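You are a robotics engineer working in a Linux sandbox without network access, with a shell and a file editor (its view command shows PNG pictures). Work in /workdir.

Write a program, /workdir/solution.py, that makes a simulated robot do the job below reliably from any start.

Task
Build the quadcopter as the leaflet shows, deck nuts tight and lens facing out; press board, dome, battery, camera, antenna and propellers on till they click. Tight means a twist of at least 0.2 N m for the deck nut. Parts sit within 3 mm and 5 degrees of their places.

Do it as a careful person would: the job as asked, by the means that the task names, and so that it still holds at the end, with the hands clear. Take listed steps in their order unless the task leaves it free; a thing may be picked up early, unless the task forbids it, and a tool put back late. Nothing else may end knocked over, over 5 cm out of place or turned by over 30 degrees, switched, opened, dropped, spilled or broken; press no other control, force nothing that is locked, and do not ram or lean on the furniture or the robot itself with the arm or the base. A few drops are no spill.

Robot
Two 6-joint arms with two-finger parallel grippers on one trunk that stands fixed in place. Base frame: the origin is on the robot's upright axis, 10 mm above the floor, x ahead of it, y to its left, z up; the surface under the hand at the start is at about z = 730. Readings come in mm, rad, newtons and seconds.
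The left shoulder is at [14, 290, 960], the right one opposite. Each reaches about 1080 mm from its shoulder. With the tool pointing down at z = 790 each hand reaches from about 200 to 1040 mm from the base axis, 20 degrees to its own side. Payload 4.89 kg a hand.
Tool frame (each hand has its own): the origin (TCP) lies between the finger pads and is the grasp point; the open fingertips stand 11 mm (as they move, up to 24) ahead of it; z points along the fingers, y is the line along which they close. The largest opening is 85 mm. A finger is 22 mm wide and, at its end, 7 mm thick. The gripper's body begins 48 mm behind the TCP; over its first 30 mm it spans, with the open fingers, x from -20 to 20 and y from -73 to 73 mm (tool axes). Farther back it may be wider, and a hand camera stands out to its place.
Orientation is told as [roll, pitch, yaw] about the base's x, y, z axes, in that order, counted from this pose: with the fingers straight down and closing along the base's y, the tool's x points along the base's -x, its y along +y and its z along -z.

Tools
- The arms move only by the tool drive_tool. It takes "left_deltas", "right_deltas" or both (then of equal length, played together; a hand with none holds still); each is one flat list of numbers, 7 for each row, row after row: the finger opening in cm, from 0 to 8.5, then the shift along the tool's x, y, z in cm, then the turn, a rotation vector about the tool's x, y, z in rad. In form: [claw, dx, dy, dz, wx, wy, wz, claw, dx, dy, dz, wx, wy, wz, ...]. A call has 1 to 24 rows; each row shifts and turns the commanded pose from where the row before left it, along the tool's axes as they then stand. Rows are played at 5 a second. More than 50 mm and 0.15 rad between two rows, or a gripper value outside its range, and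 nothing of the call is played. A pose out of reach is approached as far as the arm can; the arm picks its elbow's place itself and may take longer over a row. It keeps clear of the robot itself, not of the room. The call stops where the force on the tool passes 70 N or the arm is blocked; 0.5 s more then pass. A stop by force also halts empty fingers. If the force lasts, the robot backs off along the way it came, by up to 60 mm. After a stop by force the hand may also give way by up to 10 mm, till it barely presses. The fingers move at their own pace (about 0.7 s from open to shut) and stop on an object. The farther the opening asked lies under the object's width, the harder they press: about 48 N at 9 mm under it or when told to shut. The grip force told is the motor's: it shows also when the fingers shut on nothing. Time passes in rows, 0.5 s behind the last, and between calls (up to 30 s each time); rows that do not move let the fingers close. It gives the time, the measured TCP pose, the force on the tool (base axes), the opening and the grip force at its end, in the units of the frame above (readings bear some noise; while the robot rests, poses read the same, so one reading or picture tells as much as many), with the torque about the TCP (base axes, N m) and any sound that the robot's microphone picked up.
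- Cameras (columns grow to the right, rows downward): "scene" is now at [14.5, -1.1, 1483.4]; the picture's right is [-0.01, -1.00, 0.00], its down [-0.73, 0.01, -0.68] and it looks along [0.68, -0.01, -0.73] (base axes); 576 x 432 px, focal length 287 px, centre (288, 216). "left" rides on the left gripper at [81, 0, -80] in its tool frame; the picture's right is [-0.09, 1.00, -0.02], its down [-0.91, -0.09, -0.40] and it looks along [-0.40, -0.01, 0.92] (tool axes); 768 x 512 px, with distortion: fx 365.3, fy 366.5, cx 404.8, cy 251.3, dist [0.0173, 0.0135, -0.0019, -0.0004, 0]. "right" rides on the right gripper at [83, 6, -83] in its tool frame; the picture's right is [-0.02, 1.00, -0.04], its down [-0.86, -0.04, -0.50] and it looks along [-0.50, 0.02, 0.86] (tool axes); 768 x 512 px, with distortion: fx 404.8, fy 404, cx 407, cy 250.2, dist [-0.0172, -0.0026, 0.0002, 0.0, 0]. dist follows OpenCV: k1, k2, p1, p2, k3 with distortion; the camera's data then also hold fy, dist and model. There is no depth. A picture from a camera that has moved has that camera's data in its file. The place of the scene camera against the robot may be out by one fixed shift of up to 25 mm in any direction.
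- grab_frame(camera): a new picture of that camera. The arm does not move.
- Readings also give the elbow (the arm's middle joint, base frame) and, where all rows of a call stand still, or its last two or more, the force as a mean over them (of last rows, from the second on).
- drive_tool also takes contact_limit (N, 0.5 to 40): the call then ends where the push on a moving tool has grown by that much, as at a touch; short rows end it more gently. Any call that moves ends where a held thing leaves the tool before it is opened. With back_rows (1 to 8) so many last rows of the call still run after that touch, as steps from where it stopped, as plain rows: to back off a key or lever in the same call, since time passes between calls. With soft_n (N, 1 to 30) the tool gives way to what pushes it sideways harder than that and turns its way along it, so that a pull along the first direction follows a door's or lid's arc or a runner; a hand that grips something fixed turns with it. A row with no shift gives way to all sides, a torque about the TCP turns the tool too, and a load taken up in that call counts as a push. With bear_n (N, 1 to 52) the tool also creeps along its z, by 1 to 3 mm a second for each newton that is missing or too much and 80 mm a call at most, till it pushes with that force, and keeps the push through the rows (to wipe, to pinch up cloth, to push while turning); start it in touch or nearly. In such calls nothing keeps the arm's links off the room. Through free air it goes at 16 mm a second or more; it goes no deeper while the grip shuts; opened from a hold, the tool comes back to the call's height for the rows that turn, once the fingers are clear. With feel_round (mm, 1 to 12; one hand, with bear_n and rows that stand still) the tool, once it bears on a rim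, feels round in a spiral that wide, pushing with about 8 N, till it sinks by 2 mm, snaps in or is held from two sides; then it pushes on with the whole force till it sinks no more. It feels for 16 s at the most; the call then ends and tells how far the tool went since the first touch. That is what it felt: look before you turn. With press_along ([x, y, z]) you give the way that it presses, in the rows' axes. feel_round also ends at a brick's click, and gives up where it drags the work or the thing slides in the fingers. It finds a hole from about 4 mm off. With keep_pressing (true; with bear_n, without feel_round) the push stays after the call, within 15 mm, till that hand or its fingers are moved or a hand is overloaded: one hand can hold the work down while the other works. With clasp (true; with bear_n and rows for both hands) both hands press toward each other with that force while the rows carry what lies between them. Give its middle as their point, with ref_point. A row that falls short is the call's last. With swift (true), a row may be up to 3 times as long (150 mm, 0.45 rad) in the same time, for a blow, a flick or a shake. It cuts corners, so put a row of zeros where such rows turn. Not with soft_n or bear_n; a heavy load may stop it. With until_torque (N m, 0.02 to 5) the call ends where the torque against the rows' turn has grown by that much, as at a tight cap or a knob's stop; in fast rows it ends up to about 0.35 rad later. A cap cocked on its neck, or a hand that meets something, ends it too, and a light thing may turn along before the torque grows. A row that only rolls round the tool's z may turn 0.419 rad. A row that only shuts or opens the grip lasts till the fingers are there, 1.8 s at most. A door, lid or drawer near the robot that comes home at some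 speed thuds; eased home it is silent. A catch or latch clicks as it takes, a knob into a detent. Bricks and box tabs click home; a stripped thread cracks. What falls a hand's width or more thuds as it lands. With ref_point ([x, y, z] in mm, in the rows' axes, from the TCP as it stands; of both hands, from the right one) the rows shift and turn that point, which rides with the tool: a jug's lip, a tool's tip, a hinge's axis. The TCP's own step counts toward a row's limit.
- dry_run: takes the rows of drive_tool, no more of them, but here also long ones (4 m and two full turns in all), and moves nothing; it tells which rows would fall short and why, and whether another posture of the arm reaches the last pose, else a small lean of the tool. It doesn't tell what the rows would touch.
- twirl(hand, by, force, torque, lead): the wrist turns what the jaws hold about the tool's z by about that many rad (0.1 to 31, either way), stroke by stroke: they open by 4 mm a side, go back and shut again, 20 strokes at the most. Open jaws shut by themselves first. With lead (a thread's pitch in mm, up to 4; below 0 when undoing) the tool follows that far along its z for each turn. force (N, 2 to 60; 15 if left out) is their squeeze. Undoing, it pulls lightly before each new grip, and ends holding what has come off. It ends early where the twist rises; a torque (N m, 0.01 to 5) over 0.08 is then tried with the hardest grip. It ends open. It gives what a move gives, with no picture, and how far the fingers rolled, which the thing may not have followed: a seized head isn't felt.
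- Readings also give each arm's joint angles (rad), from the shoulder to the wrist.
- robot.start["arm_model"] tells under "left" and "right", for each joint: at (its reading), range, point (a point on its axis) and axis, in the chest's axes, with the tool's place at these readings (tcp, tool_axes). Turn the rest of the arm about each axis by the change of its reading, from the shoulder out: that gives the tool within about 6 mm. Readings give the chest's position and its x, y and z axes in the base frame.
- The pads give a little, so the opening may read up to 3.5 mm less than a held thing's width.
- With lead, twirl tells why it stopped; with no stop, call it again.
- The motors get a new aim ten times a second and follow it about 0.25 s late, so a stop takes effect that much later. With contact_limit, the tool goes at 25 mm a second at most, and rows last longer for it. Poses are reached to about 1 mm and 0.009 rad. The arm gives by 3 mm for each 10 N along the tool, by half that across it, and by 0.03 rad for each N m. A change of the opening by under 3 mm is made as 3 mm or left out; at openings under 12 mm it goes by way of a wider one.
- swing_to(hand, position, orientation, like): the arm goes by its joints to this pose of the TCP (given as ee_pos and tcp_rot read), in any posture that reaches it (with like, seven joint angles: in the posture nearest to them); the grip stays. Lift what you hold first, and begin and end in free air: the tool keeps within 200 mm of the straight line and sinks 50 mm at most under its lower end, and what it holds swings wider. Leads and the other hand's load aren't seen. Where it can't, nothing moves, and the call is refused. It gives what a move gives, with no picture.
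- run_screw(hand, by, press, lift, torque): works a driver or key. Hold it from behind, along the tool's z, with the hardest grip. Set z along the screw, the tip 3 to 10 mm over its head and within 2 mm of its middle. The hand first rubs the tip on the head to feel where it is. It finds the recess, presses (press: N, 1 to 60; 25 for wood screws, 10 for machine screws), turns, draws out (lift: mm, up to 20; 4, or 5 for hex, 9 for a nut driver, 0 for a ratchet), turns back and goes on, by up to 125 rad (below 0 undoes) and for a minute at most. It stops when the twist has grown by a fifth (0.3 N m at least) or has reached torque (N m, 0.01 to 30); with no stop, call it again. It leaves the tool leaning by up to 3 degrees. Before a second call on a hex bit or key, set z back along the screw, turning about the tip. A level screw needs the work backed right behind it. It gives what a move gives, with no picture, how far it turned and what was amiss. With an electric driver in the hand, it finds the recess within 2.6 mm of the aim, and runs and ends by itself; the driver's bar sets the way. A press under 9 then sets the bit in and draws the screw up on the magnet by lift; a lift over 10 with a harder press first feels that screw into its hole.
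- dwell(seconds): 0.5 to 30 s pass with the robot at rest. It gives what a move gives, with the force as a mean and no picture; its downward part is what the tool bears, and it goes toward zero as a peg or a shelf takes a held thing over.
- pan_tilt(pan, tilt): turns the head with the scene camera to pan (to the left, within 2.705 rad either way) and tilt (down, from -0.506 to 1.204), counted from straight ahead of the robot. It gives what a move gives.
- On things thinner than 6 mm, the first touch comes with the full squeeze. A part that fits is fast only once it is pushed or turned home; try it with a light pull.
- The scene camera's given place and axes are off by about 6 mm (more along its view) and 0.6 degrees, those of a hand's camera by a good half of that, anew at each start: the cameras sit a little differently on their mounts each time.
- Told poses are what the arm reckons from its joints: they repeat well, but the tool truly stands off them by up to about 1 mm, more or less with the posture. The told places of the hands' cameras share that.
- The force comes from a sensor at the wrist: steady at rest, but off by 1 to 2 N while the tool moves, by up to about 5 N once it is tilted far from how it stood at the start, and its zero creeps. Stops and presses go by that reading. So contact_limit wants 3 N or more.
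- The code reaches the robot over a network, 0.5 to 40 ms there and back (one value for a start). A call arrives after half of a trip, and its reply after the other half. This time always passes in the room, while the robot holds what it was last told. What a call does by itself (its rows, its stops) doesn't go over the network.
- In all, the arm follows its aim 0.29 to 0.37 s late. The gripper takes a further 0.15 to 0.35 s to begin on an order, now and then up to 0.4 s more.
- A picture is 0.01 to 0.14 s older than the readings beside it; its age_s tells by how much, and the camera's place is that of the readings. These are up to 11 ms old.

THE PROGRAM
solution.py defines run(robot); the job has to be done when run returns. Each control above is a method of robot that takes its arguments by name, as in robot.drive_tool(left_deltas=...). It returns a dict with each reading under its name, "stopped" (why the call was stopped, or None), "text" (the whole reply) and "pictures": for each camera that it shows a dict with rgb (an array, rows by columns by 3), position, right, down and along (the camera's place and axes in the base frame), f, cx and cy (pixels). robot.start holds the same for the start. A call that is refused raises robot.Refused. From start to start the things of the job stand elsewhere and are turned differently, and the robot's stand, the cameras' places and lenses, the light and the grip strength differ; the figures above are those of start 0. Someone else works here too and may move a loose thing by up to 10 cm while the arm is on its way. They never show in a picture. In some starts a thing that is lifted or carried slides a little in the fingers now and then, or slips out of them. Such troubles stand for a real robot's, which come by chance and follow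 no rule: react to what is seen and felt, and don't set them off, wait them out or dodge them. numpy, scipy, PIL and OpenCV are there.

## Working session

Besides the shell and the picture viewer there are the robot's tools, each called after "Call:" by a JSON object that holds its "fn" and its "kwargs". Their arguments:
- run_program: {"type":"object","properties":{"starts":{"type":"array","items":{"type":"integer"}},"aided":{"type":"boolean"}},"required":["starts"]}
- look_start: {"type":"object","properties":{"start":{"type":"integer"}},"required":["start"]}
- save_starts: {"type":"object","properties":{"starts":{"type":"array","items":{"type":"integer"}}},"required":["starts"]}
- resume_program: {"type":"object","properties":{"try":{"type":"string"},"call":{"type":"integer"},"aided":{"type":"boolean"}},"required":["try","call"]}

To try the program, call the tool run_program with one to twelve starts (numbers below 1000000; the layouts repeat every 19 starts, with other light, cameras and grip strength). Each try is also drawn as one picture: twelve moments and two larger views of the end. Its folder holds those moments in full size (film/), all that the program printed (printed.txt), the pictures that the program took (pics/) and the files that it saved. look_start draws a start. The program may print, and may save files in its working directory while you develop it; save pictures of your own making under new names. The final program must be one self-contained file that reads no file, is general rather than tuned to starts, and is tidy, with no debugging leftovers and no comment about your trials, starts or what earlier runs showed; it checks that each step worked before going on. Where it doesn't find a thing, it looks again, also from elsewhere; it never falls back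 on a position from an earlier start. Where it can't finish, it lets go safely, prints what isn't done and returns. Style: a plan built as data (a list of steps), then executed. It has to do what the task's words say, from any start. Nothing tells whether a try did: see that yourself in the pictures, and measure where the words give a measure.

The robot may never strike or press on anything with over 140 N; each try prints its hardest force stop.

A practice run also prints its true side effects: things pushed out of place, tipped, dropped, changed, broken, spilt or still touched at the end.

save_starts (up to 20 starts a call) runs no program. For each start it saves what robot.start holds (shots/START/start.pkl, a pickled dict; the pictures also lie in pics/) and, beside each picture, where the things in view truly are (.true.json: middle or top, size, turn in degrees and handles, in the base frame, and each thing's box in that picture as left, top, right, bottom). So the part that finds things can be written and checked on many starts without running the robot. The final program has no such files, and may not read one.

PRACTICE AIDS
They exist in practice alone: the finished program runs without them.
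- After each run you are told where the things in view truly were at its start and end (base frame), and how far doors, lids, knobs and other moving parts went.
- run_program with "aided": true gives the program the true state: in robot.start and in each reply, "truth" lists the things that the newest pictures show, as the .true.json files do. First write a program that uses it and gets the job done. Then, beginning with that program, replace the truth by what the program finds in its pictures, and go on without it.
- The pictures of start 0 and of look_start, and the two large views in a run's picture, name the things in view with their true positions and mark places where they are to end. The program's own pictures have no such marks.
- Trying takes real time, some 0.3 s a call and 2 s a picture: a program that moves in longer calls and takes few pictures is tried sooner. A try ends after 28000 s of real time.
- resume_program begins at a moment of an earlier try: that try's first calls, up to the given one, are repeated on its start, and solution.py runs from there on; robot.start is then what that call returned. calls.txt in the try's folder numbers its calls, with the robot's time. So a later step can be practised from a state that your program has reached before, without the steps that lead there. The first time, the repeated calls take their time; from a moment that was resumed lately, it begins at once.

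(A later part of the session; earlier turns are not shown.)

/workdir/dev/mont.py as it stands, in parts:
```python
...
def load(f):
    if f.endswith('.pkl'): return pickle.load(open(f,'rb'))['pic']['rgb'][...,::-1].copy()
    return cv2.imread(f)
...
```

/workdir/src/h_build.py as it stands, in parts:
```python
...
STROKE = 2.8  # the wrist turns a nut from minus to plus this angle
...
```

```bash
cd /workdir; cat dev/sm dev/ev dev/lg; cat dev/dbg.py; for r in runs/03[236]*; do echo $r; dev/sm $(basename $r) 'measured' 110 2>/dev/null | head -5; done
```

```text
#!/bin/bash
# summary of runs
for d in /workdir/runs/$1*; do echo "== $d $(tail -1 $d/log.txt)"; grep -E "${2:-SETBACK|CRASH|SLID|REFIND}" $d/log.txt | cut -c1-${3:-120}; done
#!/bin/bash
# ev run from to
grep -E "pick|put|SETBACK|HUNT|DROP|site|REFIND|SLID|CRASH${4:+|$4}" /workdir/runs/$1*/log.txt | sed -E 's/\), \(.*//; s/([0-9]{2,})\.[0-9]*/\1/g; s/-?0\. /0 /g' | cut -c1-125 | grep -v "test drop" | awk -F'[][]' -v a=$2 -v b=$3 '$2>=a && $2<=b'
#!/bin/bash
# lg run from to
awk -F'[][]' -v a=$2 -v b=$3 '$2>=a && $2<=b' /workdir/runs/$1*/log.txt | cut -c1-${4:-170}
import pickle as _pk, time as _tm, zlib as _zl, base64 as _b64, traceback as _tb
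_C=[0];CANDS=[];_SB=[0]
_LOG=open('log.txt','w')
def dbg(*a):
    with np.printoptions(suppress=True,precision=2,linewidth=250):
        print(f'[{_C[0]}]',' '.join(' '.join(str(round(float(x),2) if isinstance(x,(float,np.floating)) and abs(x-.95)>.06 else round(float(x),3) if isinstance(x,(float,np.floating)) else x) for x in a).split()),flush=True,file=_LOG)
def dbg_reply(h,r):
    _C[0]+=1
    ex={k:v for k,v in r.items() if k in ('heard','fingers rolled','strokes') or (k not in h.robot.start and 'allow' not in k and 'mean force' not in k and k!='truth' and not k.startswith('stopped in'))}
    dbg('.',h.side[0],r['clock'],h.reading('ee_pos'),'F',h.force,'Tz',h.reading('torque')[2],'w',h.width,r[h.side+'_grasp_force'],(r['stopped'] or '').split(': ',1)[-1][:90],ex or '')
def dbg_view(h,v):
    _C[0]+=1;v.n=_C[0]
    _pk.dump(dict(png=cv2.imencode('.png',v.rgb.astype(np.uint8))[1],told=v.told,pose=v.pose,focal=v.focal,centre=v.centre,lens=v.lens,tool=v.tool,width=h.width,side=h.side,state=_light()),open(f'v{_C[0]:04d}.pkl','wb'))
def P6(T): return np.r_[T[:3,3],np.degrees(rotvec(T))]
def dbg_table(b):
    tb=b.table
    im=np.zeros(GRID.shape[:2]+(3,),np.uint8);im[tb.mat]=90;im[b.site]=140;im[tb.wall<0]=(0,0,120);im[tb.clutter<0]=(0,160,255);im[tb.boxes<0]=(255,0,160)
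    for p in tb.parts:
        for s in p.shape.solids: paint(im,apply(p.pose,s),(0,255,0))
    cv2.imwrite(f'map{_C[0]:04d}.png',im)
    dbg('STOCK',len(tb.parts)-1,'of',len(b.loose),[(p.kind.name,round(p.score,2),p.rests) for p in tb.parts if p.score<SURE or not p.rests])
_B=[None,None]
def _part(p): return p and (p.kind.name,p.pose,p.rests,p.score)
def _light():
    b,plan=_B[:2]
    if b is None: return None
    return dict(z=b.table.z,scale=b.table.scale,parts=[_part(p) for p in b.table.parts],fitted=[(_sid(s,plan),p) for s,p in b.fitted.items()],fast=[_sid(s,plan) for s in b.fast],held=[_part(h.held) for h in b.hands],rigid=b.rigid)
def _seats(plan): return list(dict.fromkeys(st.seat for st in plan if st.seat))
def _sid(s,plan): return _seats(plan).index(s)
def _full(b,tag):
    tb=b.table
    d=dict(_light(),tag=tag,setout=_B[1][1] in _B[2],active=b.hands.index(b.active),slipped=[_part(h.lost) for h in b.hands],snags=b.snags,call=_C[0],start={k:v for k,v in b.hands[0].robot.start.items() if k not in('truth',)},maps=[np.packbits(m) for m in (tb.mat,tb.wall<0,tb.clutter<0,tb.boxes<0,b.site)],
      hands=[{k:({a:c for a,c in v.items() if a not in('pictures','truth')} if k=='reply' else v) for k,v in vars(h).items() if k not in('robot','chain','held','parking','lost')} for h in b.hands])
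    d['start']['pictures']={k:dict(v,rgb=np.zeros((2,2,3),np.uint8)) for k,v in d['start']['pictures'].items()}
    open(f'state{_C[0]:04d}.z','wb').write(_zl.compress(_pk.dumps(d)))
def restore(b,plan,d):
    K={k.name:k for k in (FRAME,*LOOSE)};tb=b.table=Table(d['z'],d['scale']);S=_seats(plan)
    mk=lambda p:p and Part(K[p[0]],tb.shapes[K[p[0]]],*p[1:])
    tb.parts=[mk(p) for p in d['parts']]
    H=[mk(p) for p in d['held']];tb.parts+=[p for p in H if p]
    for i,p in d['fitted']: b.record(S[i],b.frame.pose@p)
    tb.parts=[p for p in tb.parts if p not in H]
    b.fast={S[i] for i in d['fast']};b.rigid=d.get('rigid',False)
    for h,p in zip(b.hands,H): h.held=p
    if 'maps' in d:
        m=[np.unpackbits(x)[:tb.mat.size].reshape(tb.mat.shape)>0 for x in d['maps']]
        tb.mat,b.site=m[0],m[4];tb.wall,tb.clutter,tb.boxes=map(distances,m[1:4])
        for h,v in zip(b.hands,d['hands']): vars(h).update(v)
        b.active=b.hands[d.get('active',0)];b.snags=d.get('snags',[])
        for h,p in zip(b.hands,d.get('slipped',())): h.lost=mk(p)
def dbg_mark(b,tag,*a): _full(b,tag);dbg('MARK',tag)
class Quit(Exception): pass
def dbg_setback(e):
    _SB[0]+=1;dbg('SETBACK',e)
    if _SB[0]>=OPT.get('setbacks',99): _full(_B[0],'trouble');raise Quit
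def dbg_begin(b,plan,done):
    _B[:]=b,list(plan)
    if RESUME:
        restore(b,plan,RESUME);_C[0]=RESUME['call'];OPT.setdefault('in_order',RESUME['tag']!='trouble')
        done|={s for i,s in enumerate(plan) if i==0 or i==1 and RESUME.get('setout',True) or i==9 and b.rigid or s.seat in (b.fitted if i<7 else b.fast)}
        if 'experiment' in globals(): experiment(b,plan)
    _B.append(done)
    plan[:]=[s for i,s in enumerate(plan) if i not in OPT.get('skip',())]
def dbg_step(b,step,ok):
    i=_B[1].index(step)
    _full(b,i if ok else 'trouble');dbg('=====',i,step.text if ok else 'recover','cpu',_tm.process_time())
    if i>=OPT.get('until',99): raise Quit
    if _C[0]>OPT.get('calls',2600): raise Quit
_run=run
def run(robot):
    global RESUME
    if RESUME:
        RESUME=_pk.loads(_zl.decompress(_b64.b64decode(RESUME)));real=robot
        class R:
            start=RESUME['start']
            def __getattr__(s,k): return getattr(real,k)
        robot=R()
    try: _run(robot)
    except Quit: pass
    except Exception: dbg('CRASH',_tb.format_exc());raise
    dbg('END')
runs/032_start42
== /workdir/runs/032_start42 [1230] END
runs/033_start59
== /workdir/runs/033_start59 [1065] END
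[378] . l 705.5 [621.5 -73.5 785.6] F [0.5 0.7 0.4] Tz -0.01 w 18.8 36.5 the torque grew by the amount asked; 
[536] . r 954.9 [ 639.5 -143.7 786. ] F [1.1 0.5 1.6] Tz -0.1 w 18.8 36.9 the torque grew by the amount asked;
[601] measured yellow arm [-0.4 0.12 0. 0. -0. -0.8 ]
[601] measured red arm [ 0.26 0.11 -0. -0. -0. 1.4 ]
runs/033_start61
== /workdir/runs/033_start61 [1123] END
[485] . l 822.7 [643.1 14.4 794.8] F [0.9 0.5 0.5] Tz -0.05 w 18.6 34.1 the torque grew by the amount asked; t
[706] . r 1120.0 [684.6 -49.7 794.4] F [1.6 1. 1.2] Tz -0.08 w 18.2 33.5 the torque grew by the amount asked; 
[826] measured yellow arm [-0.95 0.12 -0. 0. 0. -1.4 ]
[826] measured red arm [ 0.26 2. 0. 0. -0. -1.93]
runs/033_start63
== /workdir/runs/033_start63 [794] END
[114] . l 207.5 [377.1 298. 787.3] F [ 0.2 0.1 -0.1] Tz -0.02 w 0.0 34.5 the held thing left the tool; the com
runs/033_start72
== /workdir/runs/033_start72 [822] END
[412] . l 723.7 [673.1 4.9 792.9] F [-0.1 -0.1 0.6] Tz -0.03 w 19.7 36.7 the torque grew by the amount asked; 
[607] . r 997.5 [641.9 -64.8 794.2] F [-0.8 -0.2 1.1] Tz -0.02 w 20.1 37.1 the torque grew by the amount asked
[685] measured yellow arm [-0.29 0.07 0. 0. 0. -0.6 ]
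[685] measured red arm [-0. 0.17 -0. 0. -0. 2.08]
runs/036_start60
== /workdir/runs/036_start60 [952] END
[325] . r 556.7 [586.1 69.1 789.3] F [-0.4 0.9 -0.2] Tz -0.03 w 18.5 33.0 the torque grew by the amount asked;
[512] . l 833.9 [554.5 136.2 789.3] F [-1.2 -2. 0.3] Tz -0.08 w 17.6 32.9 the torque grew by the amount asked;
[638] measured yellow arm [-0.2 -0.17 -0. 0. -0. -1.64]
[638] measured red arm [ 0.13 0.06 -0. 0. -0. 3.03]
runs/036_start62
== /workdir/runs/036_start62 [768] END
[311] . l 542.4 [631.7 78.8 789.5] F [-0.5 -0.2 0.8] Tz -0.08 w 17.7 96.7 the torque grew by the amount asked;
[447] . r 754.9 [672.6 18.4 789.3] F [-0.2 0.7 0.8] Tz -0.09 w 17.7 96.7 the torque grew by the amount asked; 
[492] measured yellow arm [-0.56 0.21 0. 0. -0. -0.57]
[492] measured red arm [ 0.27 -0.01 0. 0. -0. 1.56]
runs/036_start82
== /workdir/runs/036_start82 [886] END
[324] . r 562.5 [585.7 13. 793.5] F [0.6 0.2 0.1] Tz -0.05 w 18.9 38.9 the torque grew by the amount asked; th
[473] . l 796.8 [593.8 86.5 792.6] F [0.4 0.1 2.3] Tz -0.04 w 19.2 39.0 the torque grew by the amount asked; t
[563] measured yellow arm [-0.51 -0.12 -0. -0. -0. -0.08]
[563] measured red arm [-0.61 0.02 -0. -0. -0. 0.3 ]
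runs/036_start91
== /workdir/runs/036_start91 [878] END
[389] . l 712.8 [675.3 5.5 794.6] F [ 0.7 -1.2 0.7] Tz -0.05 w 18.6 53.7 the torque grew by the amount asked; 
[530] . r 941.4 [644. -64.3 793.9] F [-0.8 -0.5 2.6] Tz -0.2 w 20.1 53.8 the torque grew by the amount asked; 
[562] measured yellow arm [-0.36 0.05 0. 0. 0. -0.17]
[562] measured red arm [-0.06 0.88 0. 0. -0. 1.51]
```

```bash
cd /workdir; cat src/a_geom.py; ls runs/036_start60 runs/036_start60/film
```

```text
import itertools
from collections import Counter
from dataclasses import dataclass, field, replace
from functools import cache

import cv2
import numpy as np
from scipy.spatial import ConvexHull
from scipy.spatial.transform import Rotation

# ----------------------------------------------------------------------------
# Poses: 4 x 4 matrices, in mm and rad
# ----------------------------------------------------------------------------


def shift(x=0.0, y=0.0, z=0.0):
    pose = np.eye(4)
    pose[:3, 3] = x, y, z
    return pose


def turn(x=0.0, y=0.0, z=0.0):
    pose = np.eye(4)
    pose[:3, :3] = cv2.Rodrigues(np.array([x, y, z], float))[0]
    return pose


def nudge(six):
    """The pose for a shift and a rotation vector."""
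    return shift(*six[:3]) @ turn(*six[3:6])


def inverse(pose):
    back = np.eye(4)
    back[:3, :3] = pose[:3, :3].T
    back[:3, 3] = -back[:3, :3] @ pose[:3, 3]
    return back


def apply(pose, points):
    return np.asarray(points, float) @ pose[:3, :3].T + pose[:3, 3]


def rotvec(pose):
    return Rotation.from_matrix(pose[:3, :3]).as_rotvec()


def apart(a, b):
    """Distance and angle between two poses."""
    step = inverse(a) @ b
    return norm(step[:3, 3]), norm(rotvec(step))


def heading(pose):
    return float(np.arctan2(pose[1, 0], pose[0, 0]))


def tilt(pose):
    return float(np.arccos(np.clip(pose[2, 2], -1, 1)))


def wrap(angle):
    return (angle + np.pi) % (2 * np.pi) - np.pi


def norm(vector):
    return np.linalg.norm(vector, axis=-1)


def unit(vector):
    return vector / np.maximum(norm(vector), 1e-9)[..., None]


def swivel(a, b):
    """The rotation vector that turns one direction into another."""
    return unit(np.cross(a, b)) * np.arctan2(norm(np.cross(a, b)), a @ b)


# ----------------------------------------------------------------------------
# Shapes: unions of convex solids, with points sampled along their edges
# ----------------------------------------------------------------------------


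def ring(radius, z=0.0, at=(0.0, 0.0), sides=24):
    angle = np.arange(sides) * 2 * np.pi / sides
    return np.c_[at[0] + radius * np.cos(angle), at[1] + radius * np.sin(angle), np.full(sides, z)]


def bore(radius, z, at=(0.0, 0.0)):
    """A ring that faces down."""
    return ring(radius, z, at, 12)[::-1]


def oblong(half_x, half_y, z=0.0, at=(0.0, 0.0)):
    return np.array([[at[0] + i * half_x, at[1] + j * half_y, z] for i, j in ((1, 1), (-1, 1), (-1, -1), (1, -1))])


def lathe(profile, at=(0.0, 0.0), sides=24):
    return np.vstack([ring(radius, z, at, sides) for radius, z in profile])


def slab(outline, bottom, top):
    return np.array([[x, y, z] for z in (bottom, top) for x, y in outline])


def block(half_x, half_y, bottom, top, at=(0.0, 0.0), bevel=0.0):
    if not bevel:
        return np.vstack([oblong(half_x, half_y, z, at) for z in (bottom, top)])
    faces = [oblong(half_x - bevel, half_y - bevel, z, at) for z in (bottom, top)]
    for z in (bottom + bevel, top - bevel):
        faces += [oblong(half_x, half_y - bevel, z, at), oblong(half_x - bevel, half_y, z, at)]
    return np.vstack(faces)


def mirrored(outline):
    return list(outline) + [(x, -y) for x, y in outline]


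class Shape:
    """Convex solids (each given by its corners), marks (closed outlines, anticlockwise, on a face or inside
    a clear solid) and dim solids, whose edges do not show in pictures."""

    def __init__(self, solids, marks=(), dim=(), scale=1.0, pitch=1.5):
        self.solids = [scale * np.asarray(corners, float) for corners in [*solids, *dim]]
        self.corners = np.vstack(self.solids + [scale * np.asarray(mark, float) for mark in marks])
        edges, planes, first = [], [], 0
        for index, corners in enumerate(self.solids):
            hull = ConvexHull(corners)
            planes.append(np.unique(hull.equations.round(4), axis=0))
            for face, neighbours in enumerate(hull.neighbors):
                for opposite, other in enumerate(neighbours):
                    left, right = hull.equations[face, :3], hull.equations[other, :3]
                    if face < other and left @ right < 0.9995:
                        a, b = np.delete(hull.simplices[face], opposite) + first
                        edges.append((a, b, left, right, left @ right < 0.8, index))
            first += len(corners)
        for index, mark in enumerate(marks, len(self.solids)):
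            normal = unit(np.cross(mark[1] - mark[0], mark[2] - mark[1]))
            edges += [(first + k, first + (k + 1) % len(mark), normal, normal, True, index) for k in range(len(mark))]
            first += len(mark)
        a, b, left, right, sharp, owner = (np.array(column) for column in zip(*edges))
        count = np.maximum(1, np.round(norm(self.corners[a] - self.corners[b]) / pitch)).astype(int)
        edge = np.repeat(np.arange(len(count)), count)
        self.ends = a[edge], b[edge], np.concatenate([(np.arange(n) + 0.5) / n for n in count])[:, None]
        span = self.corners[b[edge]] - self.corners[a[edge]]
        self.points = self.corners[a[edge]] + self.ends[2] * span
        self.tangents = unit(span)
        self.weights = np.sqrt(norm(span) / count[edge] / pitch)
        self.left, self.right, self.sharp, self.owner = left[edge], right[edge], sharp[edge], owner[edge]
        self.shown = (self.owner < len(solids)) | (self.owner >= len(self.solids))
        self.planes = np.vstack(planes)
        self.firsts = np.cumsum([0] + [len(p) for p in planes[:-1]])
        self.inner = (self.owner >= len(self.solids)) & (self.distance(self.points) < -0.3)
        self.hull = self.corners[ConvexHull(self.corners).vertices]
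        self.middle = (self.corners.min(0) + self.corners.max(0)) / 2
        self.radius = float(norm(self.corners - self.middle).max())

    def hides(self, points, eye, swell):
        """Which points lie behind the shape, grown by swell, as seen from the eye (all in its own axes)."""
        normals = self.planes[:, :3].T.astype(np.float32)
        height = points.astype(np.float32) @ normals + (self.planes[:, 3] - swell).astype(np.float32)
        rate = (eye - points).astype(np.float32) @ normals
        crossing = -height / np.where(np.abs(rate) < 1e-6, 1e-6, rate)
        enters = np.maximum.reduceat(np.where(rate < 0, crossing, 0), self.firsts, axis=1)
        leaves = np.minimum.reduceat(np.where(rate < 0, 1, crossing), self.firsts, axis=1)
        return (np.maximum(enters, 0) < leaves).any(axis=1)

    def distance(self, points):
        """How far the points lie outside the shape, at least."""
        height = points @ self.planes[:, :3].T + self.planes[:, 3]
        return np.maximum.reduceat(height, self.firsts, axis=1).min(axis=1)

    def seen_edges(self, eye):
        """Indices of the sampled points on creases and outlines that the eye sees."""
        sight = eye - self.points
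        left, right = (sight * self.left).sum(1) > 0, (sight * self.right).sum(1) > 0
        index = np.flatnonzero(self.shown & ((left != right) | (self.sharp & left)))
        return index[self.inner[index] | ~self.hides(self.points[index], eye, -0.12)]
runs/036_start60:
calls.txt
film
film.png
log.txt
map0047.png
map0114.png
pics
printed.txt
solution.py
state0000.z
state0047.z
state0114.z
state0135.z
state0162.z
state0182.z
state0205.z
state0225.z
state0422.z
state0626.z
state0638.z
state0664.z
state0707.z
state0764.z
state0810.z
state0855.z
state0880.z
state0904.z
state0926.z
v0003.pkl
v0005.pkl
v0007.pkl
v0009.pkl
v0011.pkl
v0013.pkl
v0016.pkl
v0018.pkl
v0020.pkl
v0022.pkl
v0024.pkl
v0026.pkl
v0028.pkl
v0030.pkl
v0032.pkl
v0034.pkl
v0036.pkl
v0039.pkl
v0041.pkl
v0043.pkl
v0045.pkl
v0047.pkl
v0049.pkl
v0051.pkl
v0054.pkl
v0057.pkl
v0062.pkl
v0064.pkl
v0066.pkl
v0069.pkl
v0072.pkl
v0077.pkl
v0079.pkl
v0081.pkl
v0083.pkl
v0085.pkl
v0087.pkl
v0089.pkl
v0092.pkl
v0094.pkl
v0097.pkl
v0099.pkl
v0101.pkl
v0104.pkl
v0106.pkl
v0108.pkl
v0110.pkl
v0112.pkl
v0114.pkl
v0117.pkl
v0119.pkl
v0122.pkl
v0125.pkl
v0127.pkl
v0131.pkl
v0135.pkl
v0137.pkl
v0139.pkl
v0143.pkl
v0146.pkl
v0148.pkl
v0155.pkl
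v0158.pkl
v0162.pkl
v0164.pkl
v0166.pkl
v0169.pkl
v0172.pkl
v0175.pkl
v0178.pkl
v0182.pkl
v0184.pkl
v0187.pkl
v0190.pkl
v0194.pkl
v0196.pkl
v0201.pkl
v0205.pkl
v0207.pkl
v0209.pkl
v0212.pkl
v0215.pkl
v0217.pkl
v0221.pkl
v0225.pkl
v0227.pkl
v0230.pkl
v0233.pkl
v0236.pkl
v0238.pkl
v0241.pkl
v0245.pkl
v0247.pkl
v0254.pkl
v0256.pkl
v0265.pkl
v0274.pkl
v0283.pkl
v0292.pkl
v0301.pkl
v0311.pkl
v0321.pkl
v0382.pkl
v0422.pkl
v0425.pkl
v0427.pkl
v0430.pkl
v0433.pkl
v0435.pkl
v0438.pkl
v0442.pkl
v0444.pkl
v0450.pkl
v0452.pkl
v0461.pkl
v0470.pkl
v0479.pkl
v0488.pkl
v0497.pkl
v0507.pkl
v0580.pkl
v0626.pkl
v0630.pkl
v0632.pkl
v0634.pkl
v0636.pkl
v0638.pkl
v0640.pkl
v0643.pkl
v0646.pkl
v0649.pkl
v0651.pkl
v0654.pkl
v0664.pkl
v0666.pkl
v0668.pkl
v0673.pkl
v0676.pkl
v0678.pkl
v0682.pkl
v0692.pkl
v0694.pkl
v0707.pkl
v0709.pkl
v0711.pkl
v0714.pkl
v0717.pkl
v0722.pkl
v0724.pkl
v0726.pkl
v0729.pkl
v0732.pkl
v0734.pkl
v0739.pkl
v0743.pkl
v0746.pkl
v0752.pkl
v0764.pkl
v0767.pkl
v0769.pkl
v0773.pkl
v0776.pkl
v0779.pkl
v0783.pkl
v0786.pkl
v0790.pkl
v0792.pkl
v0798.pkl
v0810.pkl
v0813.pkl
v0815.pkl
v0818.pkl
v0821.pkl
v0823.pkl
v0828.pkl
v0831.pkl
v0835.pkl
v0837.pkl
v0843.pkl
v0855.pkl
v0858.pkl
v0861.pkl
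v0864.pkl
v0867.pkl
v0869.pkl
v0873.pkl
v0880.pkl
v0882.pkl
v0884.pkl
v0888.pkl
v0891.pkl
v0893.pkl
v0897.pkl
v0904.pkl
v0906.pkl
v0908.pkl
v0912.pkl
v0915.pkl
v0917.pkl
v0921.pkl
v0926.pkl
v0928.pkl
v0931.pkl
v0934.pkl
v0938.pkl
v0940.pkl
v0943.pkl
v0950.pkl

runs/036_start60/film:
00_0s.png
01_47s.png
02_120s.png
03_172s.png
04_258s.png
05_358s.png
06_495s.png
07_678s.png
08_926s.png
09_1081s.png
10_1264s.png
11_1477s.png
```

```bash
cd /workdir; for r in runs/02[4-9]* runs/03*; do x=$(grep -E '\] measured' $r/log.txt | sed -E 's/.*\[ ?([-0-9.]+) +([-0-9.]+) .* ([-0-9.]+) *\]/(\1 \2 \3)/' | tr '\n' ' '); [ -n "$x" ] && echo $(basename $r) $x; done; cat dev/see.py; python dev/see.py 036_start60 225 227 241 254 422 632
```

```text
026_start41 (-0.99 0.14 0.02) (-0.46 0.33 0.89) (-0.83 -0.26 2.67) (0.21 0.17 179.7) (-0.43 -0.08 -1.12) (-0.33 -0.09 -2.91) (-0.13 -0.07 1.83)
026_start46 (0.23 0.01 -1.25) (-0.05 -0.35 -0.54) (-0.2 0.01 0.31) (-0.06 0.01 2.18) (0.17 0.54 -0.34) (0.07 -0.05 0.21) (0.01 -0.04 3.62)
027_start40 (-0.74 0.1 -0.06) (0.1 0.26 1.48) (-0.28 -0.18 1.84) (-0.62 -0.24 2.49) (0.01 0.41 -0.17) (-0.31 -0.02 1.43) (-0.03 -0.05 1.08)
027_start42 (-0.44 0.32 -1.85) (0.41 -0.2 0.06) (0.34 -0.14 -0.31) (-0.16 -0.53 -0.37) (0.17 0.51 179.85) (0.06 0.12 6.36) (-0.3 -0.12 2.7)
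027_start45 (-0.15 0.09 1.01) (0.05 -0.03 3.) (-0.01 0.11 0.76) (-0.17 0.05 2.02) (0.53 0.33 -0.19) (0.06 0.03 9.03) (0.01 0.04 2.06)
029_start52 (-0.42 0.18 1.48) (-0.32 -0.1 2.33) (-0.42 0.02 0.66) (-0.48 -0.13 0.22) (0.53 0.35 -0.19) (-0.16 -0. 2.33) (0. 0.06 -2.79)
029_start53 (-0.59 0.28 -0.47) (-0.19 0.23 -1.15) (-0.4 -0.07 -0.03) (-0.63 -0.07 -0.84) (0.27 0.49 -0.08) (-0.16 0.12 1.5) (-0.13 0. -2.38)
029_start56 (-0.45 0.05 -0.95) (0.17 0.24 1.16) (-0.17 -0.11 1.36) (-0.45 -0.24 0.62) (0.17 0.39 -0.21) (-0.04 0.07 2.59) (-0.06 0.04 -1.9)
030_start42 (-0.54 0.1 -1.65) (0.07 0.04 -1.73) (0.08 -0.29 -0.98) (-0.44 -0.25 0.03) (0.1 0.3 -0.29) (-0.14 0.06 1.44) (-0.15 -0.04 0.35)
030_start46 (-0.21 0.04 -1.32) (0.09 -0.37 0.76) (0.26 0.11 2.46) (0.04 -0.26 1.41) (0.18 0.39 -0.19) (0.01 -0.04 -0.27) (0.02 0.05 4.17)
033_start59 (-0.4 0.12 -0.8) (0.26 0.11 1.4) (0.26 -0.22 1.58) (-0.36 -0.21 1.59) (-0.01 0.53 -0.03) (-0.04 0.12 0.92) (-0.07 0.06 -2.69)
033_start61 (-0.95 0.12 -1.4) (0.26 2. -1.93) (-0.18 -0.23 -0.66) (-0.61 -0.77 0.37) (-0.21 0.3 -0.47) (-0.43 -0. -1.47) (-0.19 -0.1 -0.4)
033_start72 (-0.29 0.07 -0.6) (-0. 0.17 2.08) (-0.17 -0.01 -1.15) (-0.32 -0.08 -0.57) (0.44 0.36 -0.07) (0.02 0.06 -1.74) (-0.11 0.05 2.01)
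036_start60 (-0.2 -0.17 -1.64) (0.13 0.06 3.03) (-0.17 -0.07 0.89) (-0.32 -0.34 0.09) (0.11 0.25 -0.37) (-0.05 -0.11 1.66) (-0.07 -0.07 -1.87)
036_start62 (-0.56 0.21 -0.57) (0.27 -0.01 1.56) (0.08 -0.23 2.07) (-0.54 -0.23 1.01) (0.15 0.48 -0.11) (-0.05 0.1 0.24) (-0.04 0.06 2.54)
036_start82 (-0.51 -0.12 -0.08) (-0.61 0.02 0.3) (0.26 0.05 1.29) (-0.25 0.23 0.27) (0.57 0.23 -0.13) (-0.01 -0.04 -0.95) (0.12 0.02 -2.58)
036_start91 (-0.36 0.05 -0.17) (-0.06 0.88 1.51) (-0.32 0.1 -0.43) (-0.38 -0.14 -0.15) (0.4 0.41 -0.07) (0.1 0.02 2.16) (-0.07 -0.02 -0.43)
"""see.py run n [n...] [z=zoom] [raw] [c=x,y]"""
exec(open('/workdir/dev/load.py').read())
A=sys.argv[2:];k=float(([a[2:] for a in A if a.startswith('z=')]+[1])[0]);c=eval(([a[2:] for a in A if a.startswith('c=')]+['407,290'])[0]);ims=[]
for n in [int(a) for a in A if a.isdigit()]:
    v,b=at(sys.argv[1],n);im=cv2.resize(bgr(v),None,fx=k,fy=k,interpolation=cv2.INTER_CUBIC) if 'raw' in A else shown(v,b,k)
    if k>1: x,y=int(c[0]*k),int(c[1]*k);im=im[max(0,y-256):y+256,max(0,x-256):x+256]
    ims.append(im)
save('m1',mont(ims,min(len(ims),3 if k>1 else 2)))
```

View /workdir/v/m1.png

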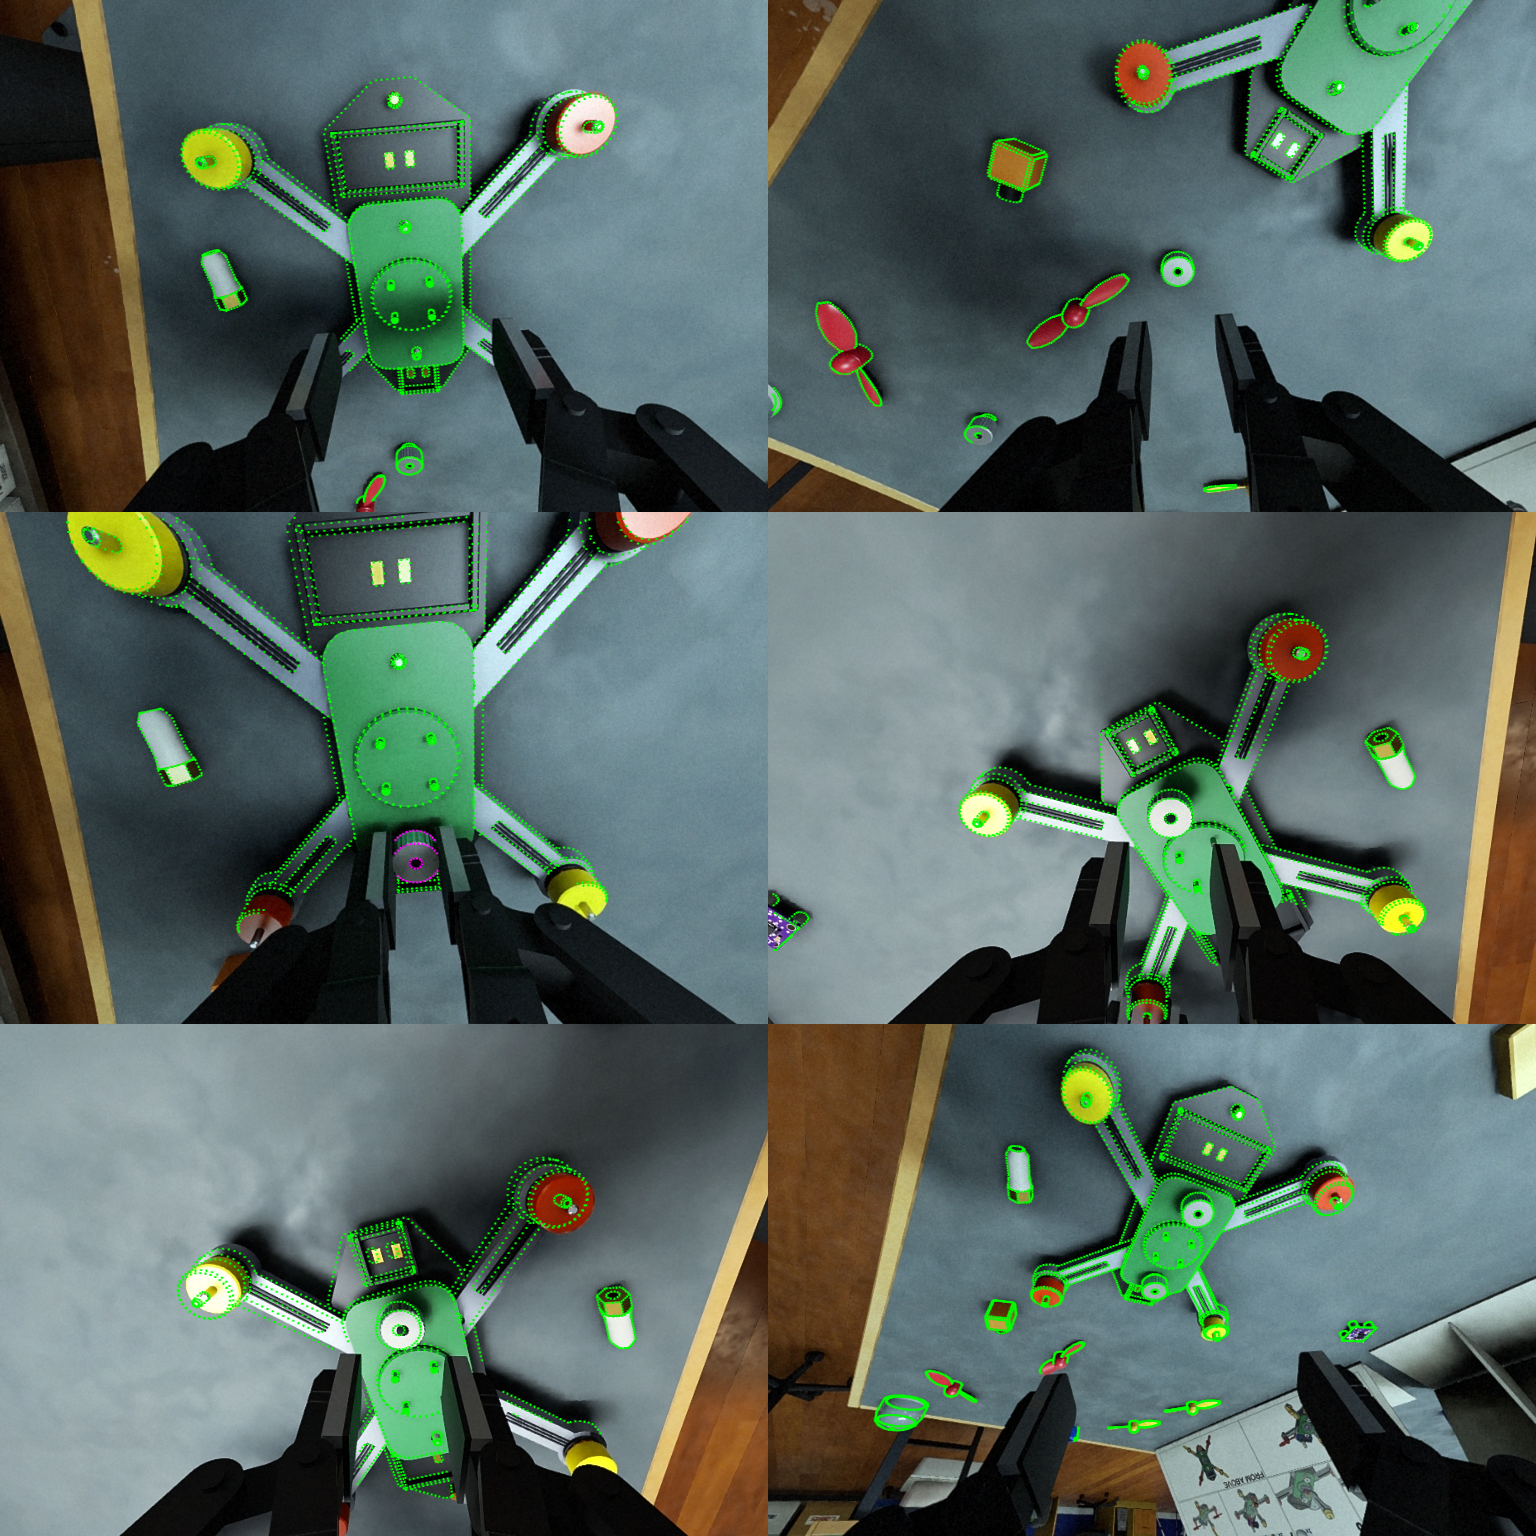

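```bash
cd /workdir; dev/lg 036_start60 245 422 | grep -E "STROKE|steady|host|\. r|\. l" | awk '/STROKE|steady|host/{print;next} {n=$0; sub(/.*Tz /,"",n); split(n,a," "); printf "%s ",a[1]}' | cut -c1-700
```

```text
[245] host None [-0.12 0.13 0. -0. -0. 0.01] 0.51
[245] steady left [np.float64(-0.5724212086996613), np.float64(-0.5101576977439268), np.float64(-0.38422290765918965), np.float64(-0.3499069842063905)]
-0.01 [247] host None [-0.3 -0.08 -0. 0. -0. -0.51] 0.44
0.02 -0.01 -0.01 -0.01 0.0 -0.01 [254] host None [-0.3 -0.17 -0. -0. -0. 0.08] 0.47
0.0 [256] host None [-0.01 -0.12 -0. 0. -0. 0.08] 0.51
0.03 0.01 0.02 0.02 [260] STROKE -0.5 2.79 0.0
-0.01 0.01 0.01 0.01 [265] host None [ 0.29 0.03 -0. 0. -0. -0.14] 0.44
0.03 0.02 0.0 0.02 [269] STROKE -0.8 2.79 0.0
-0.02 -0.02 0.0 0.0 [274] host None [ 0.28 0.07 -0. 0. -0. -0.08] 0.49
0.01 0.01 0.02 0.02 [278] STROKE -0.6 2.8 0.0
0.03 0.01 -0.01 0.02 [283] host None [ 0.2 0.07 -0. 0. -0. -0.07] 0.49
-0.01 -0.01 0.01 0.02 [287] STROKE -0.8 2.79 0.0
-0.01 0.01 0.0 0.02 [292] host None [ 0.21 0.12 -0. 0. -0. 0.17] 0.49
0.0 0.0 0.0 0.01 [296] STROKE -0.6 2.8 0.0
0.0 0.01 0.0 0.0 [301] host None [ 0.17 0.12 -0. 0. -0. 0.14] 0.5
0.02 0.02 0.0 0.03 0.01 [306] STROKE -0.6 2.79 0.0
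-0.02 -0.01 0.0 0.0 [311] host None [ 0.09 0.22 -0. -0. -0. 0.66] 0.48
0.01 0.0 -0.01 0.02 0.01 [316] STROKE -0.8 2.8 0.0
-0.03 0.02 -0.01 0.01 [321] host None [ 0.07 0.16 -0. 0. -0. 0.66] 0.47
0.0 0.0 -0.01 -0.03 0.07 0.07 0.07 0.08 0.1 0.09 0.1 0.11 0.09 0.09 0.09 0.1 0.11 0.1 0.11 0.12 0.11 0.11 0.12 0.13 0.14 0.15 0.16 0.17 0.19 0.17 0.16 0.19 0.16 0.18 0.21 0.21 0.21 0.23 0.23 0.24 0.24 0.26 0.26 0.26 0.25 0.24 0.25 0.26 0.25 0.27 0.26 0.23 0.26 0.25 0.22 0.24 [377] STROKE -1.6 2.75 0.27
0.2 0.02 -0.01 0.0 [382] host None [ 0.05 -0.3 -0. 0. -0. -0.16] 0.49
0.0 0.01 0.03 0.16 0.19 0.18 0.15 0.11 0.11 0.04 0.15 0.18 0.22 0.31 0.23 0.24 0.28 0.2 0.29 0.32 0.31 0.24 0.21 0.17 0.3 0.24 0.22 0.19 0.13 0.29 0.33 [413] STROKE -2.5 -1.13 0.33
0.22 0.02 0.01 -0.01 -0.01 -0.07 -0.04 -0.03 [422] host None [-0.24 -0.04 -0. -0. -0. 0.24] 0.38
```

```bash
cd /workdir; cat > dev/tw <<'E'
#!/bin/bash
for d in /workdir/runs/$1*; do echo "== $d"; awk '/torque grew/{on=1; w=$0; sub(/.* w /,"",w); split(w,b," "); printf "grip %s: ",b[2]} /STROKE/{if(on)print "|",$3,$4,$5; if($5==0)on=0} /=====/{on=0} on&&/\] \. /{n=$0; sub(/.*Tz /,"",n); split(n,a," "); printf "%d ",a[1]*100}' $d/log.txt | cut -c1-330; echo; done
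E
chmod +x dev/tw; dev/tw 036; dev/tw 033_start[57]; dev/tw 033_start61; dev/tw 029; tail -5 runs/036_start60/printed.txt
```

```text
== /workdir/runs/036_start60
grip 33.0: -3 7 7 7 8 10 9 10 11 9 9 9 10 11 10 11 12 11 11 12 13 14 15 16 17 19 17 16 19 16 18 21 21 21 23 23 24 24 26 26 26 25 24 25 26 25 27 26 23 26 25 22 24 | -1.6 2.75 0.27
20 2 -1 0 0 1 3 16 19 18 15 11 11 4 15 18 22 31 23 24 28 20 28 32 31 24 21 17 30 24 22 19 13 28 33 | -2.5 -1.13 0.33
22 2 1 -1 -1 -7 -4 -3 grip 32.9: -8 2 3 4 1 1 2 4 5 5 4 4 4 5 4 3 4 1 4 5 3 6 5 5 4 3 2 3 6 3 6 4 3 5 2 6 4 5 7 4 5 4 0 -1 1 1 0 2 5 2 2 4 2 2 3 4 4 1 1 3 4 4 4 3 | -1.2 2.74 0.09
4 -4 -4 -3 -1 -1 -3 2 7 6 4 5 4 5 4 8 5 7 6 4 5 6 6 7 7 5 9 7 9 12 9 10 10 15 11 12 13 10 11 30 44 | -0.4 -0.77 0.45
37 -4 -4 -3 2 0 3 3 

== /workdir/runs/036_start62
grip 96.7: -8 3 3 6 6 9 8 9 7 7 6 8 10 9 10 10 10 14 13 14 14 12 13 12 17 14 18 20 17 18 20 21 20 26 24 23 22 24 22 23 28 30 28 28 28 30 34 | -0.3 0.07 0.36
26 -1 -1 -2 13 10 9 10 grip 96.7: -9 9 7 8 10 10 10 9 8 10 10 10 9 9 11 9 10 11 11 13 15 14 14 12 20 67 | -0.9 2.61 0.68
47 2 1 0 4 2 0 

== /workdir/runs/036_start82
grip 38.9: -5 6 6 7 9 8 8 9 9 10 8 9 9 9 10 14 13 12 14 13 15 15 15 15 14 15 16 15 19 17 17 17 18 19 22 23 23 23 26 26 28 30 27 28 28 34 | -1.1 2.68 0.35
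23 0 0 -1 5 0 -2 4 grip 39.0: -4 8 7 7 7 2 7 6 4 1 3 0 5 6 7 7 9 7 7 7 8 7 8 8 | -0.5 2.75 0.03
6 3 0 5 4 4 3 1 9 7 10 10 7 11 9 7 12 10 12 11 11 9 11 9 10 9 10 12 11 12 11 11 13 14 11 15 12 15 18 12 14 15 16 12 15 54 | -0.3 -0.54 0.51
41 5 5 3 -7 -13 -6 -8 

== /workdir/runs/036_start91
grip 53.7: -5 6 7 8 8 8 12 9 8 | -0.4 2.74 0.1
7 1 1 0 0 1 -2 11 9 13 11 15 13 16 15 19 17 18 16 18 19 18 19 21 21 23 24 23 24 28 28 27 28 27 26 28 28 33 | -0.2 -0.95 0.33
22 0 1 -1 5 -5 -5 -8 grip 53.8: -20 11 7 9 8 9 9 10 12 13 15 12 56 | -0.4 2.04 0.62
40 -4 -4 -5 -3 6 3 

== /workdir/runs/033_start59
grip 36.5: -1 11 9 11 14 13 14 15 13 16 18 15 17 15 15 16 18 17 18 19 18 20 21 25 26 26 24 25 25 28 25 24 27 25 | -0.7 2.76 0.25
21 3 0 2 3 1 1 16 18 23 23 22 23 27 19 27 28 31 33 28 26 31 33 31 32 35 | -0.4 -1.67 0.33
26 -1 0 0 -3 -2 3 grip 36.9: -10 6 12 9 8 10 8 9 7 11 9 10 10 11 9 9 14 11 11 10 11 11 12 10 12 13 11 10 10 13 11 12 11 13 12 13 13 13 13 14 17 13 17 18 44 | -0.6 -0.14 0.43
28 1 0 0 17 16 15 16 

== /workdir/runs/033_start72
grip 36.7: -3 7 7 10 11 10 12 14 14 | -0.9 2.74 0.12
12 3 0 0 2 4 5 9 9 13 14 12 17 13 14 16 15 16 18 18 18 17 18 19 24 24 21 22 20 21 21 21 25 22 20 21 20 17 16 9 7 14 17 22 24 24 26 30 25 24 26 23 26 26 23 24 23 21 17 14 | -3.0 0.38 0.27
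5 3 -2 2 1 -1 -1 9 -3 16 19 22 25 26 25 25 27 24 28 25 24 23 24 24 20 9 12 9 14 24 32 38 | -2.5 -1.31 0.38
25 1 4 -2 5 -1 -3 -5 grip 37.1: -2 4 7 5 4 5 5 8 8 6 6 5 6 5 4 4 6 5 6 5 5 7 10 8 8 7 7 7 7 6 7 7 9 8 10 9 11 10 7 8 8 7 6 10 7 11 9 11 10 11 14 14 17 17 16 16 20 42 | -1.7 2.46 0.41
21 0 0 -2 14 17 5 3 

== /workdir/runs/033_start61
grip 34.1: -5 6 8 8 6 7 8 9 8 8 9 8 11 11 11 13 13 13 12 12 13 13 12 14 14 13 13 9 10 6 0 9 12 12 14 17 17 18 20 23 22 23 22 21 19 19 17 19 18 13 26 24 21 18 13 1 17 20 | -3.0 1.94 0.27
17 0 -2 -1 0 1 0 20 23 22 25 26 22 23 26 21 23 19 20 19 16 13 9 1 17 20 22 18 13 12 25 22 24 25 25 25 | -3.0 -1.07 0.27
22 -2 -3 -2 -1 1 2 21 23 23 25 23 14 18 13 11 6 12 22 27 28 27 28 14 15 18 17 19 21 23 19 18 16 19 22 23 21 17 | -3.1 -0.94 0.29
12 0 0 -3 8 11 7 4 grip 33.5: -8 7 6 8 6 8 7 7 7 9 7 8 8 8 9 9 8 8 9 8 8 8 9 8 9 9 8 8 10 8 15 8 7 7 7 8 8 7 5 5 6 7 7 8 8 10 9 8 9 9 10 10 9 10 13 13 9 10 11 10 12 11 11 12 13 12 10 12 14 14 13 14 16 13 14 11 11 14 | -1.2 2.73 0.15
1 0 0 0 0 2 5 9 10 12 13 12 13 15 15 14 14 14 16 40 | -0.2 -2.03 0.39
40 0 0 0 7 7 2 -5 

== /workdir/runs/029_start44

== /workdir/runs/029_start52
grip 75.6: -5 9 10 11 13 11 13 13 13 14 15 13 15 17 18 20 19 24 17 14 22 22 22 25 24 27 26 28 31 34 | -0.1 2.43 0.33
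24 1 1 -2 4 2 -6 -5 grip 75.5: -8 7 6 6 8 7 7 7 10 10 10 10 9 14 12 12 13 14 14 69 | -0.1 -0.24 0.68
67 0 -1 -3 8 9 9 

== /workdir/runs/029_start53
grip 45.0: -3 9 9 | -0.8 2.75 0.1
7 1 -2 0 1 2 1 6 9 10 11 10 12 12 14 14 15 16 16 14 14 15 16 18 21 18 20 23 21 23 26 25 24 25 24 28 27 25 32 36 | -0.3 -0.83 0.34
21 1 2 0 12 6 7 5 grip 44.3: -4 11 10 11 10 13 13 11 13 16 14 14 14 15 16 15 16 16 16 27 48 | -0.6 2.1 0.44
28 3 3 2 10 7 6 7 

== /workdir/runs/029_start56
grip 73.1: -6 7 7 8 7 9 11 11 10 12 12 13 14 14 15 13 15 13 16 15 15 19 16 17 19 22 22 22 19 18 22 19 21 24 26 25 25 26 28 30 37 | -0.7 1.65 0.36
23 1 1 0 4 -6 -9 -8 grip 72.5: -7 8 8 7 7 | -0.8 2.75 0.09
-2 0 1 1 0 -2 -3 8 8 7 11 8 2 8 8 8 8 11 10 9 10 9 13 49 | -0.4 -1.79 0.5
16 1 0 -2 -4 -3 -6 -6 
```

```bash
cd /workdir; python - <<'E'
import json,glob
f=sorted(glob.glob('shots/0/pics/*.true.json'))
print(f); d=json.load(open(f[0])); print(type(d)); 
for t in (d if isinstance(d,list) else d.get('things',d))[:4]: print(t)
for g in f:
    d=json.load(open(g)); print([t.get('name') for t in (d if isinstance(d,list) else d['things'])])
E
grep -l truth dev/*.py; grep -h truth dev/exp*.py | head -5
```

```text
['shots/0/pics/000_left.true.json', 'shots/0/pics/000_right.true.json', 'shots/0/pics/000_scene.true.json']
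<class 'dict'>
{'name': 'quadcopter frame', 'centre': [844.0, -77.0, 746.0], 'size': [68.0, 182.0, 32.0], 'yaw': 83.0, 'tilt': 0, 'foot_top_z': [730.0, 762.0], 'box': [250, 356, 314, 466]}
{'name': 'red motor arm', 'centre': [692.0, 376.0, 747.0], 'size': [105.0, 27.0, 45.0], 'yaw': 64.0, 'tilt': 9, 'foot_top_z': [717.0, 777.0], 'box': [596, 257, 697, 310]}
{'name': 'yellow motor arm', 'centre': [676.0, 31.0, 747.0], 'size': [105.0, 27.0, 45.0], 'yaw': -19.0, 'tilt': 9, 'foot_top_z': [717.0, 777.0], 'box': [327, 252, 362, 344]}
{'name': 'red motor arm', 'centre': [770.0, 58.0, 747.0], 'size': [105.0, 27.0, 45.0], 'yaw': -91.0, 'tilt': 9, 'foot_top_z': [717.0, 777.0], 'box': [336, 346, 420, 383]}
['quadcopter frame', 'red motor arm', 'yellow motor arm', 'red motor arm', 'yellow motor arm', 'deck plate', 'deck nut', 'deck nut', 'flight board', 'clear dome', 'flight battery', 'flight camera', 'stub antenna', 'red propeller', 'yellow propeller', 'red propeller']
['quadcopter frame', 'red motor arm', 'yellow motor arm', 'red motor arm', 'yellow motor arm', 'deck plate', 'deck nut', 'deck nut', 'flight board', 'clear dome', 'flight battery', 'flight camera', 'stub antenna', 'red propeller', 'yellow propeller', 'red propeller']
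['quadcopter frame', 'red motor arm', 'yellow motor arm', 'red motor arm', 'yellow motor arm', 'deck plate', 'deck nut', 'deck nut', 'flight board', 'clear dome', 'flight battery', 'flight camera', 'stub antenna', 'red propeller', 'yellow propeller', 'red propeller']
dev/base0.py
dev/dbg.py
dev/drops.py
dev/exp5.py
dev/h1.py
dev/p2.py
dev/t2.py
            out.append((seat.kind.name,place,[v.n for v in vs],hand.reply.get('truth')))
```

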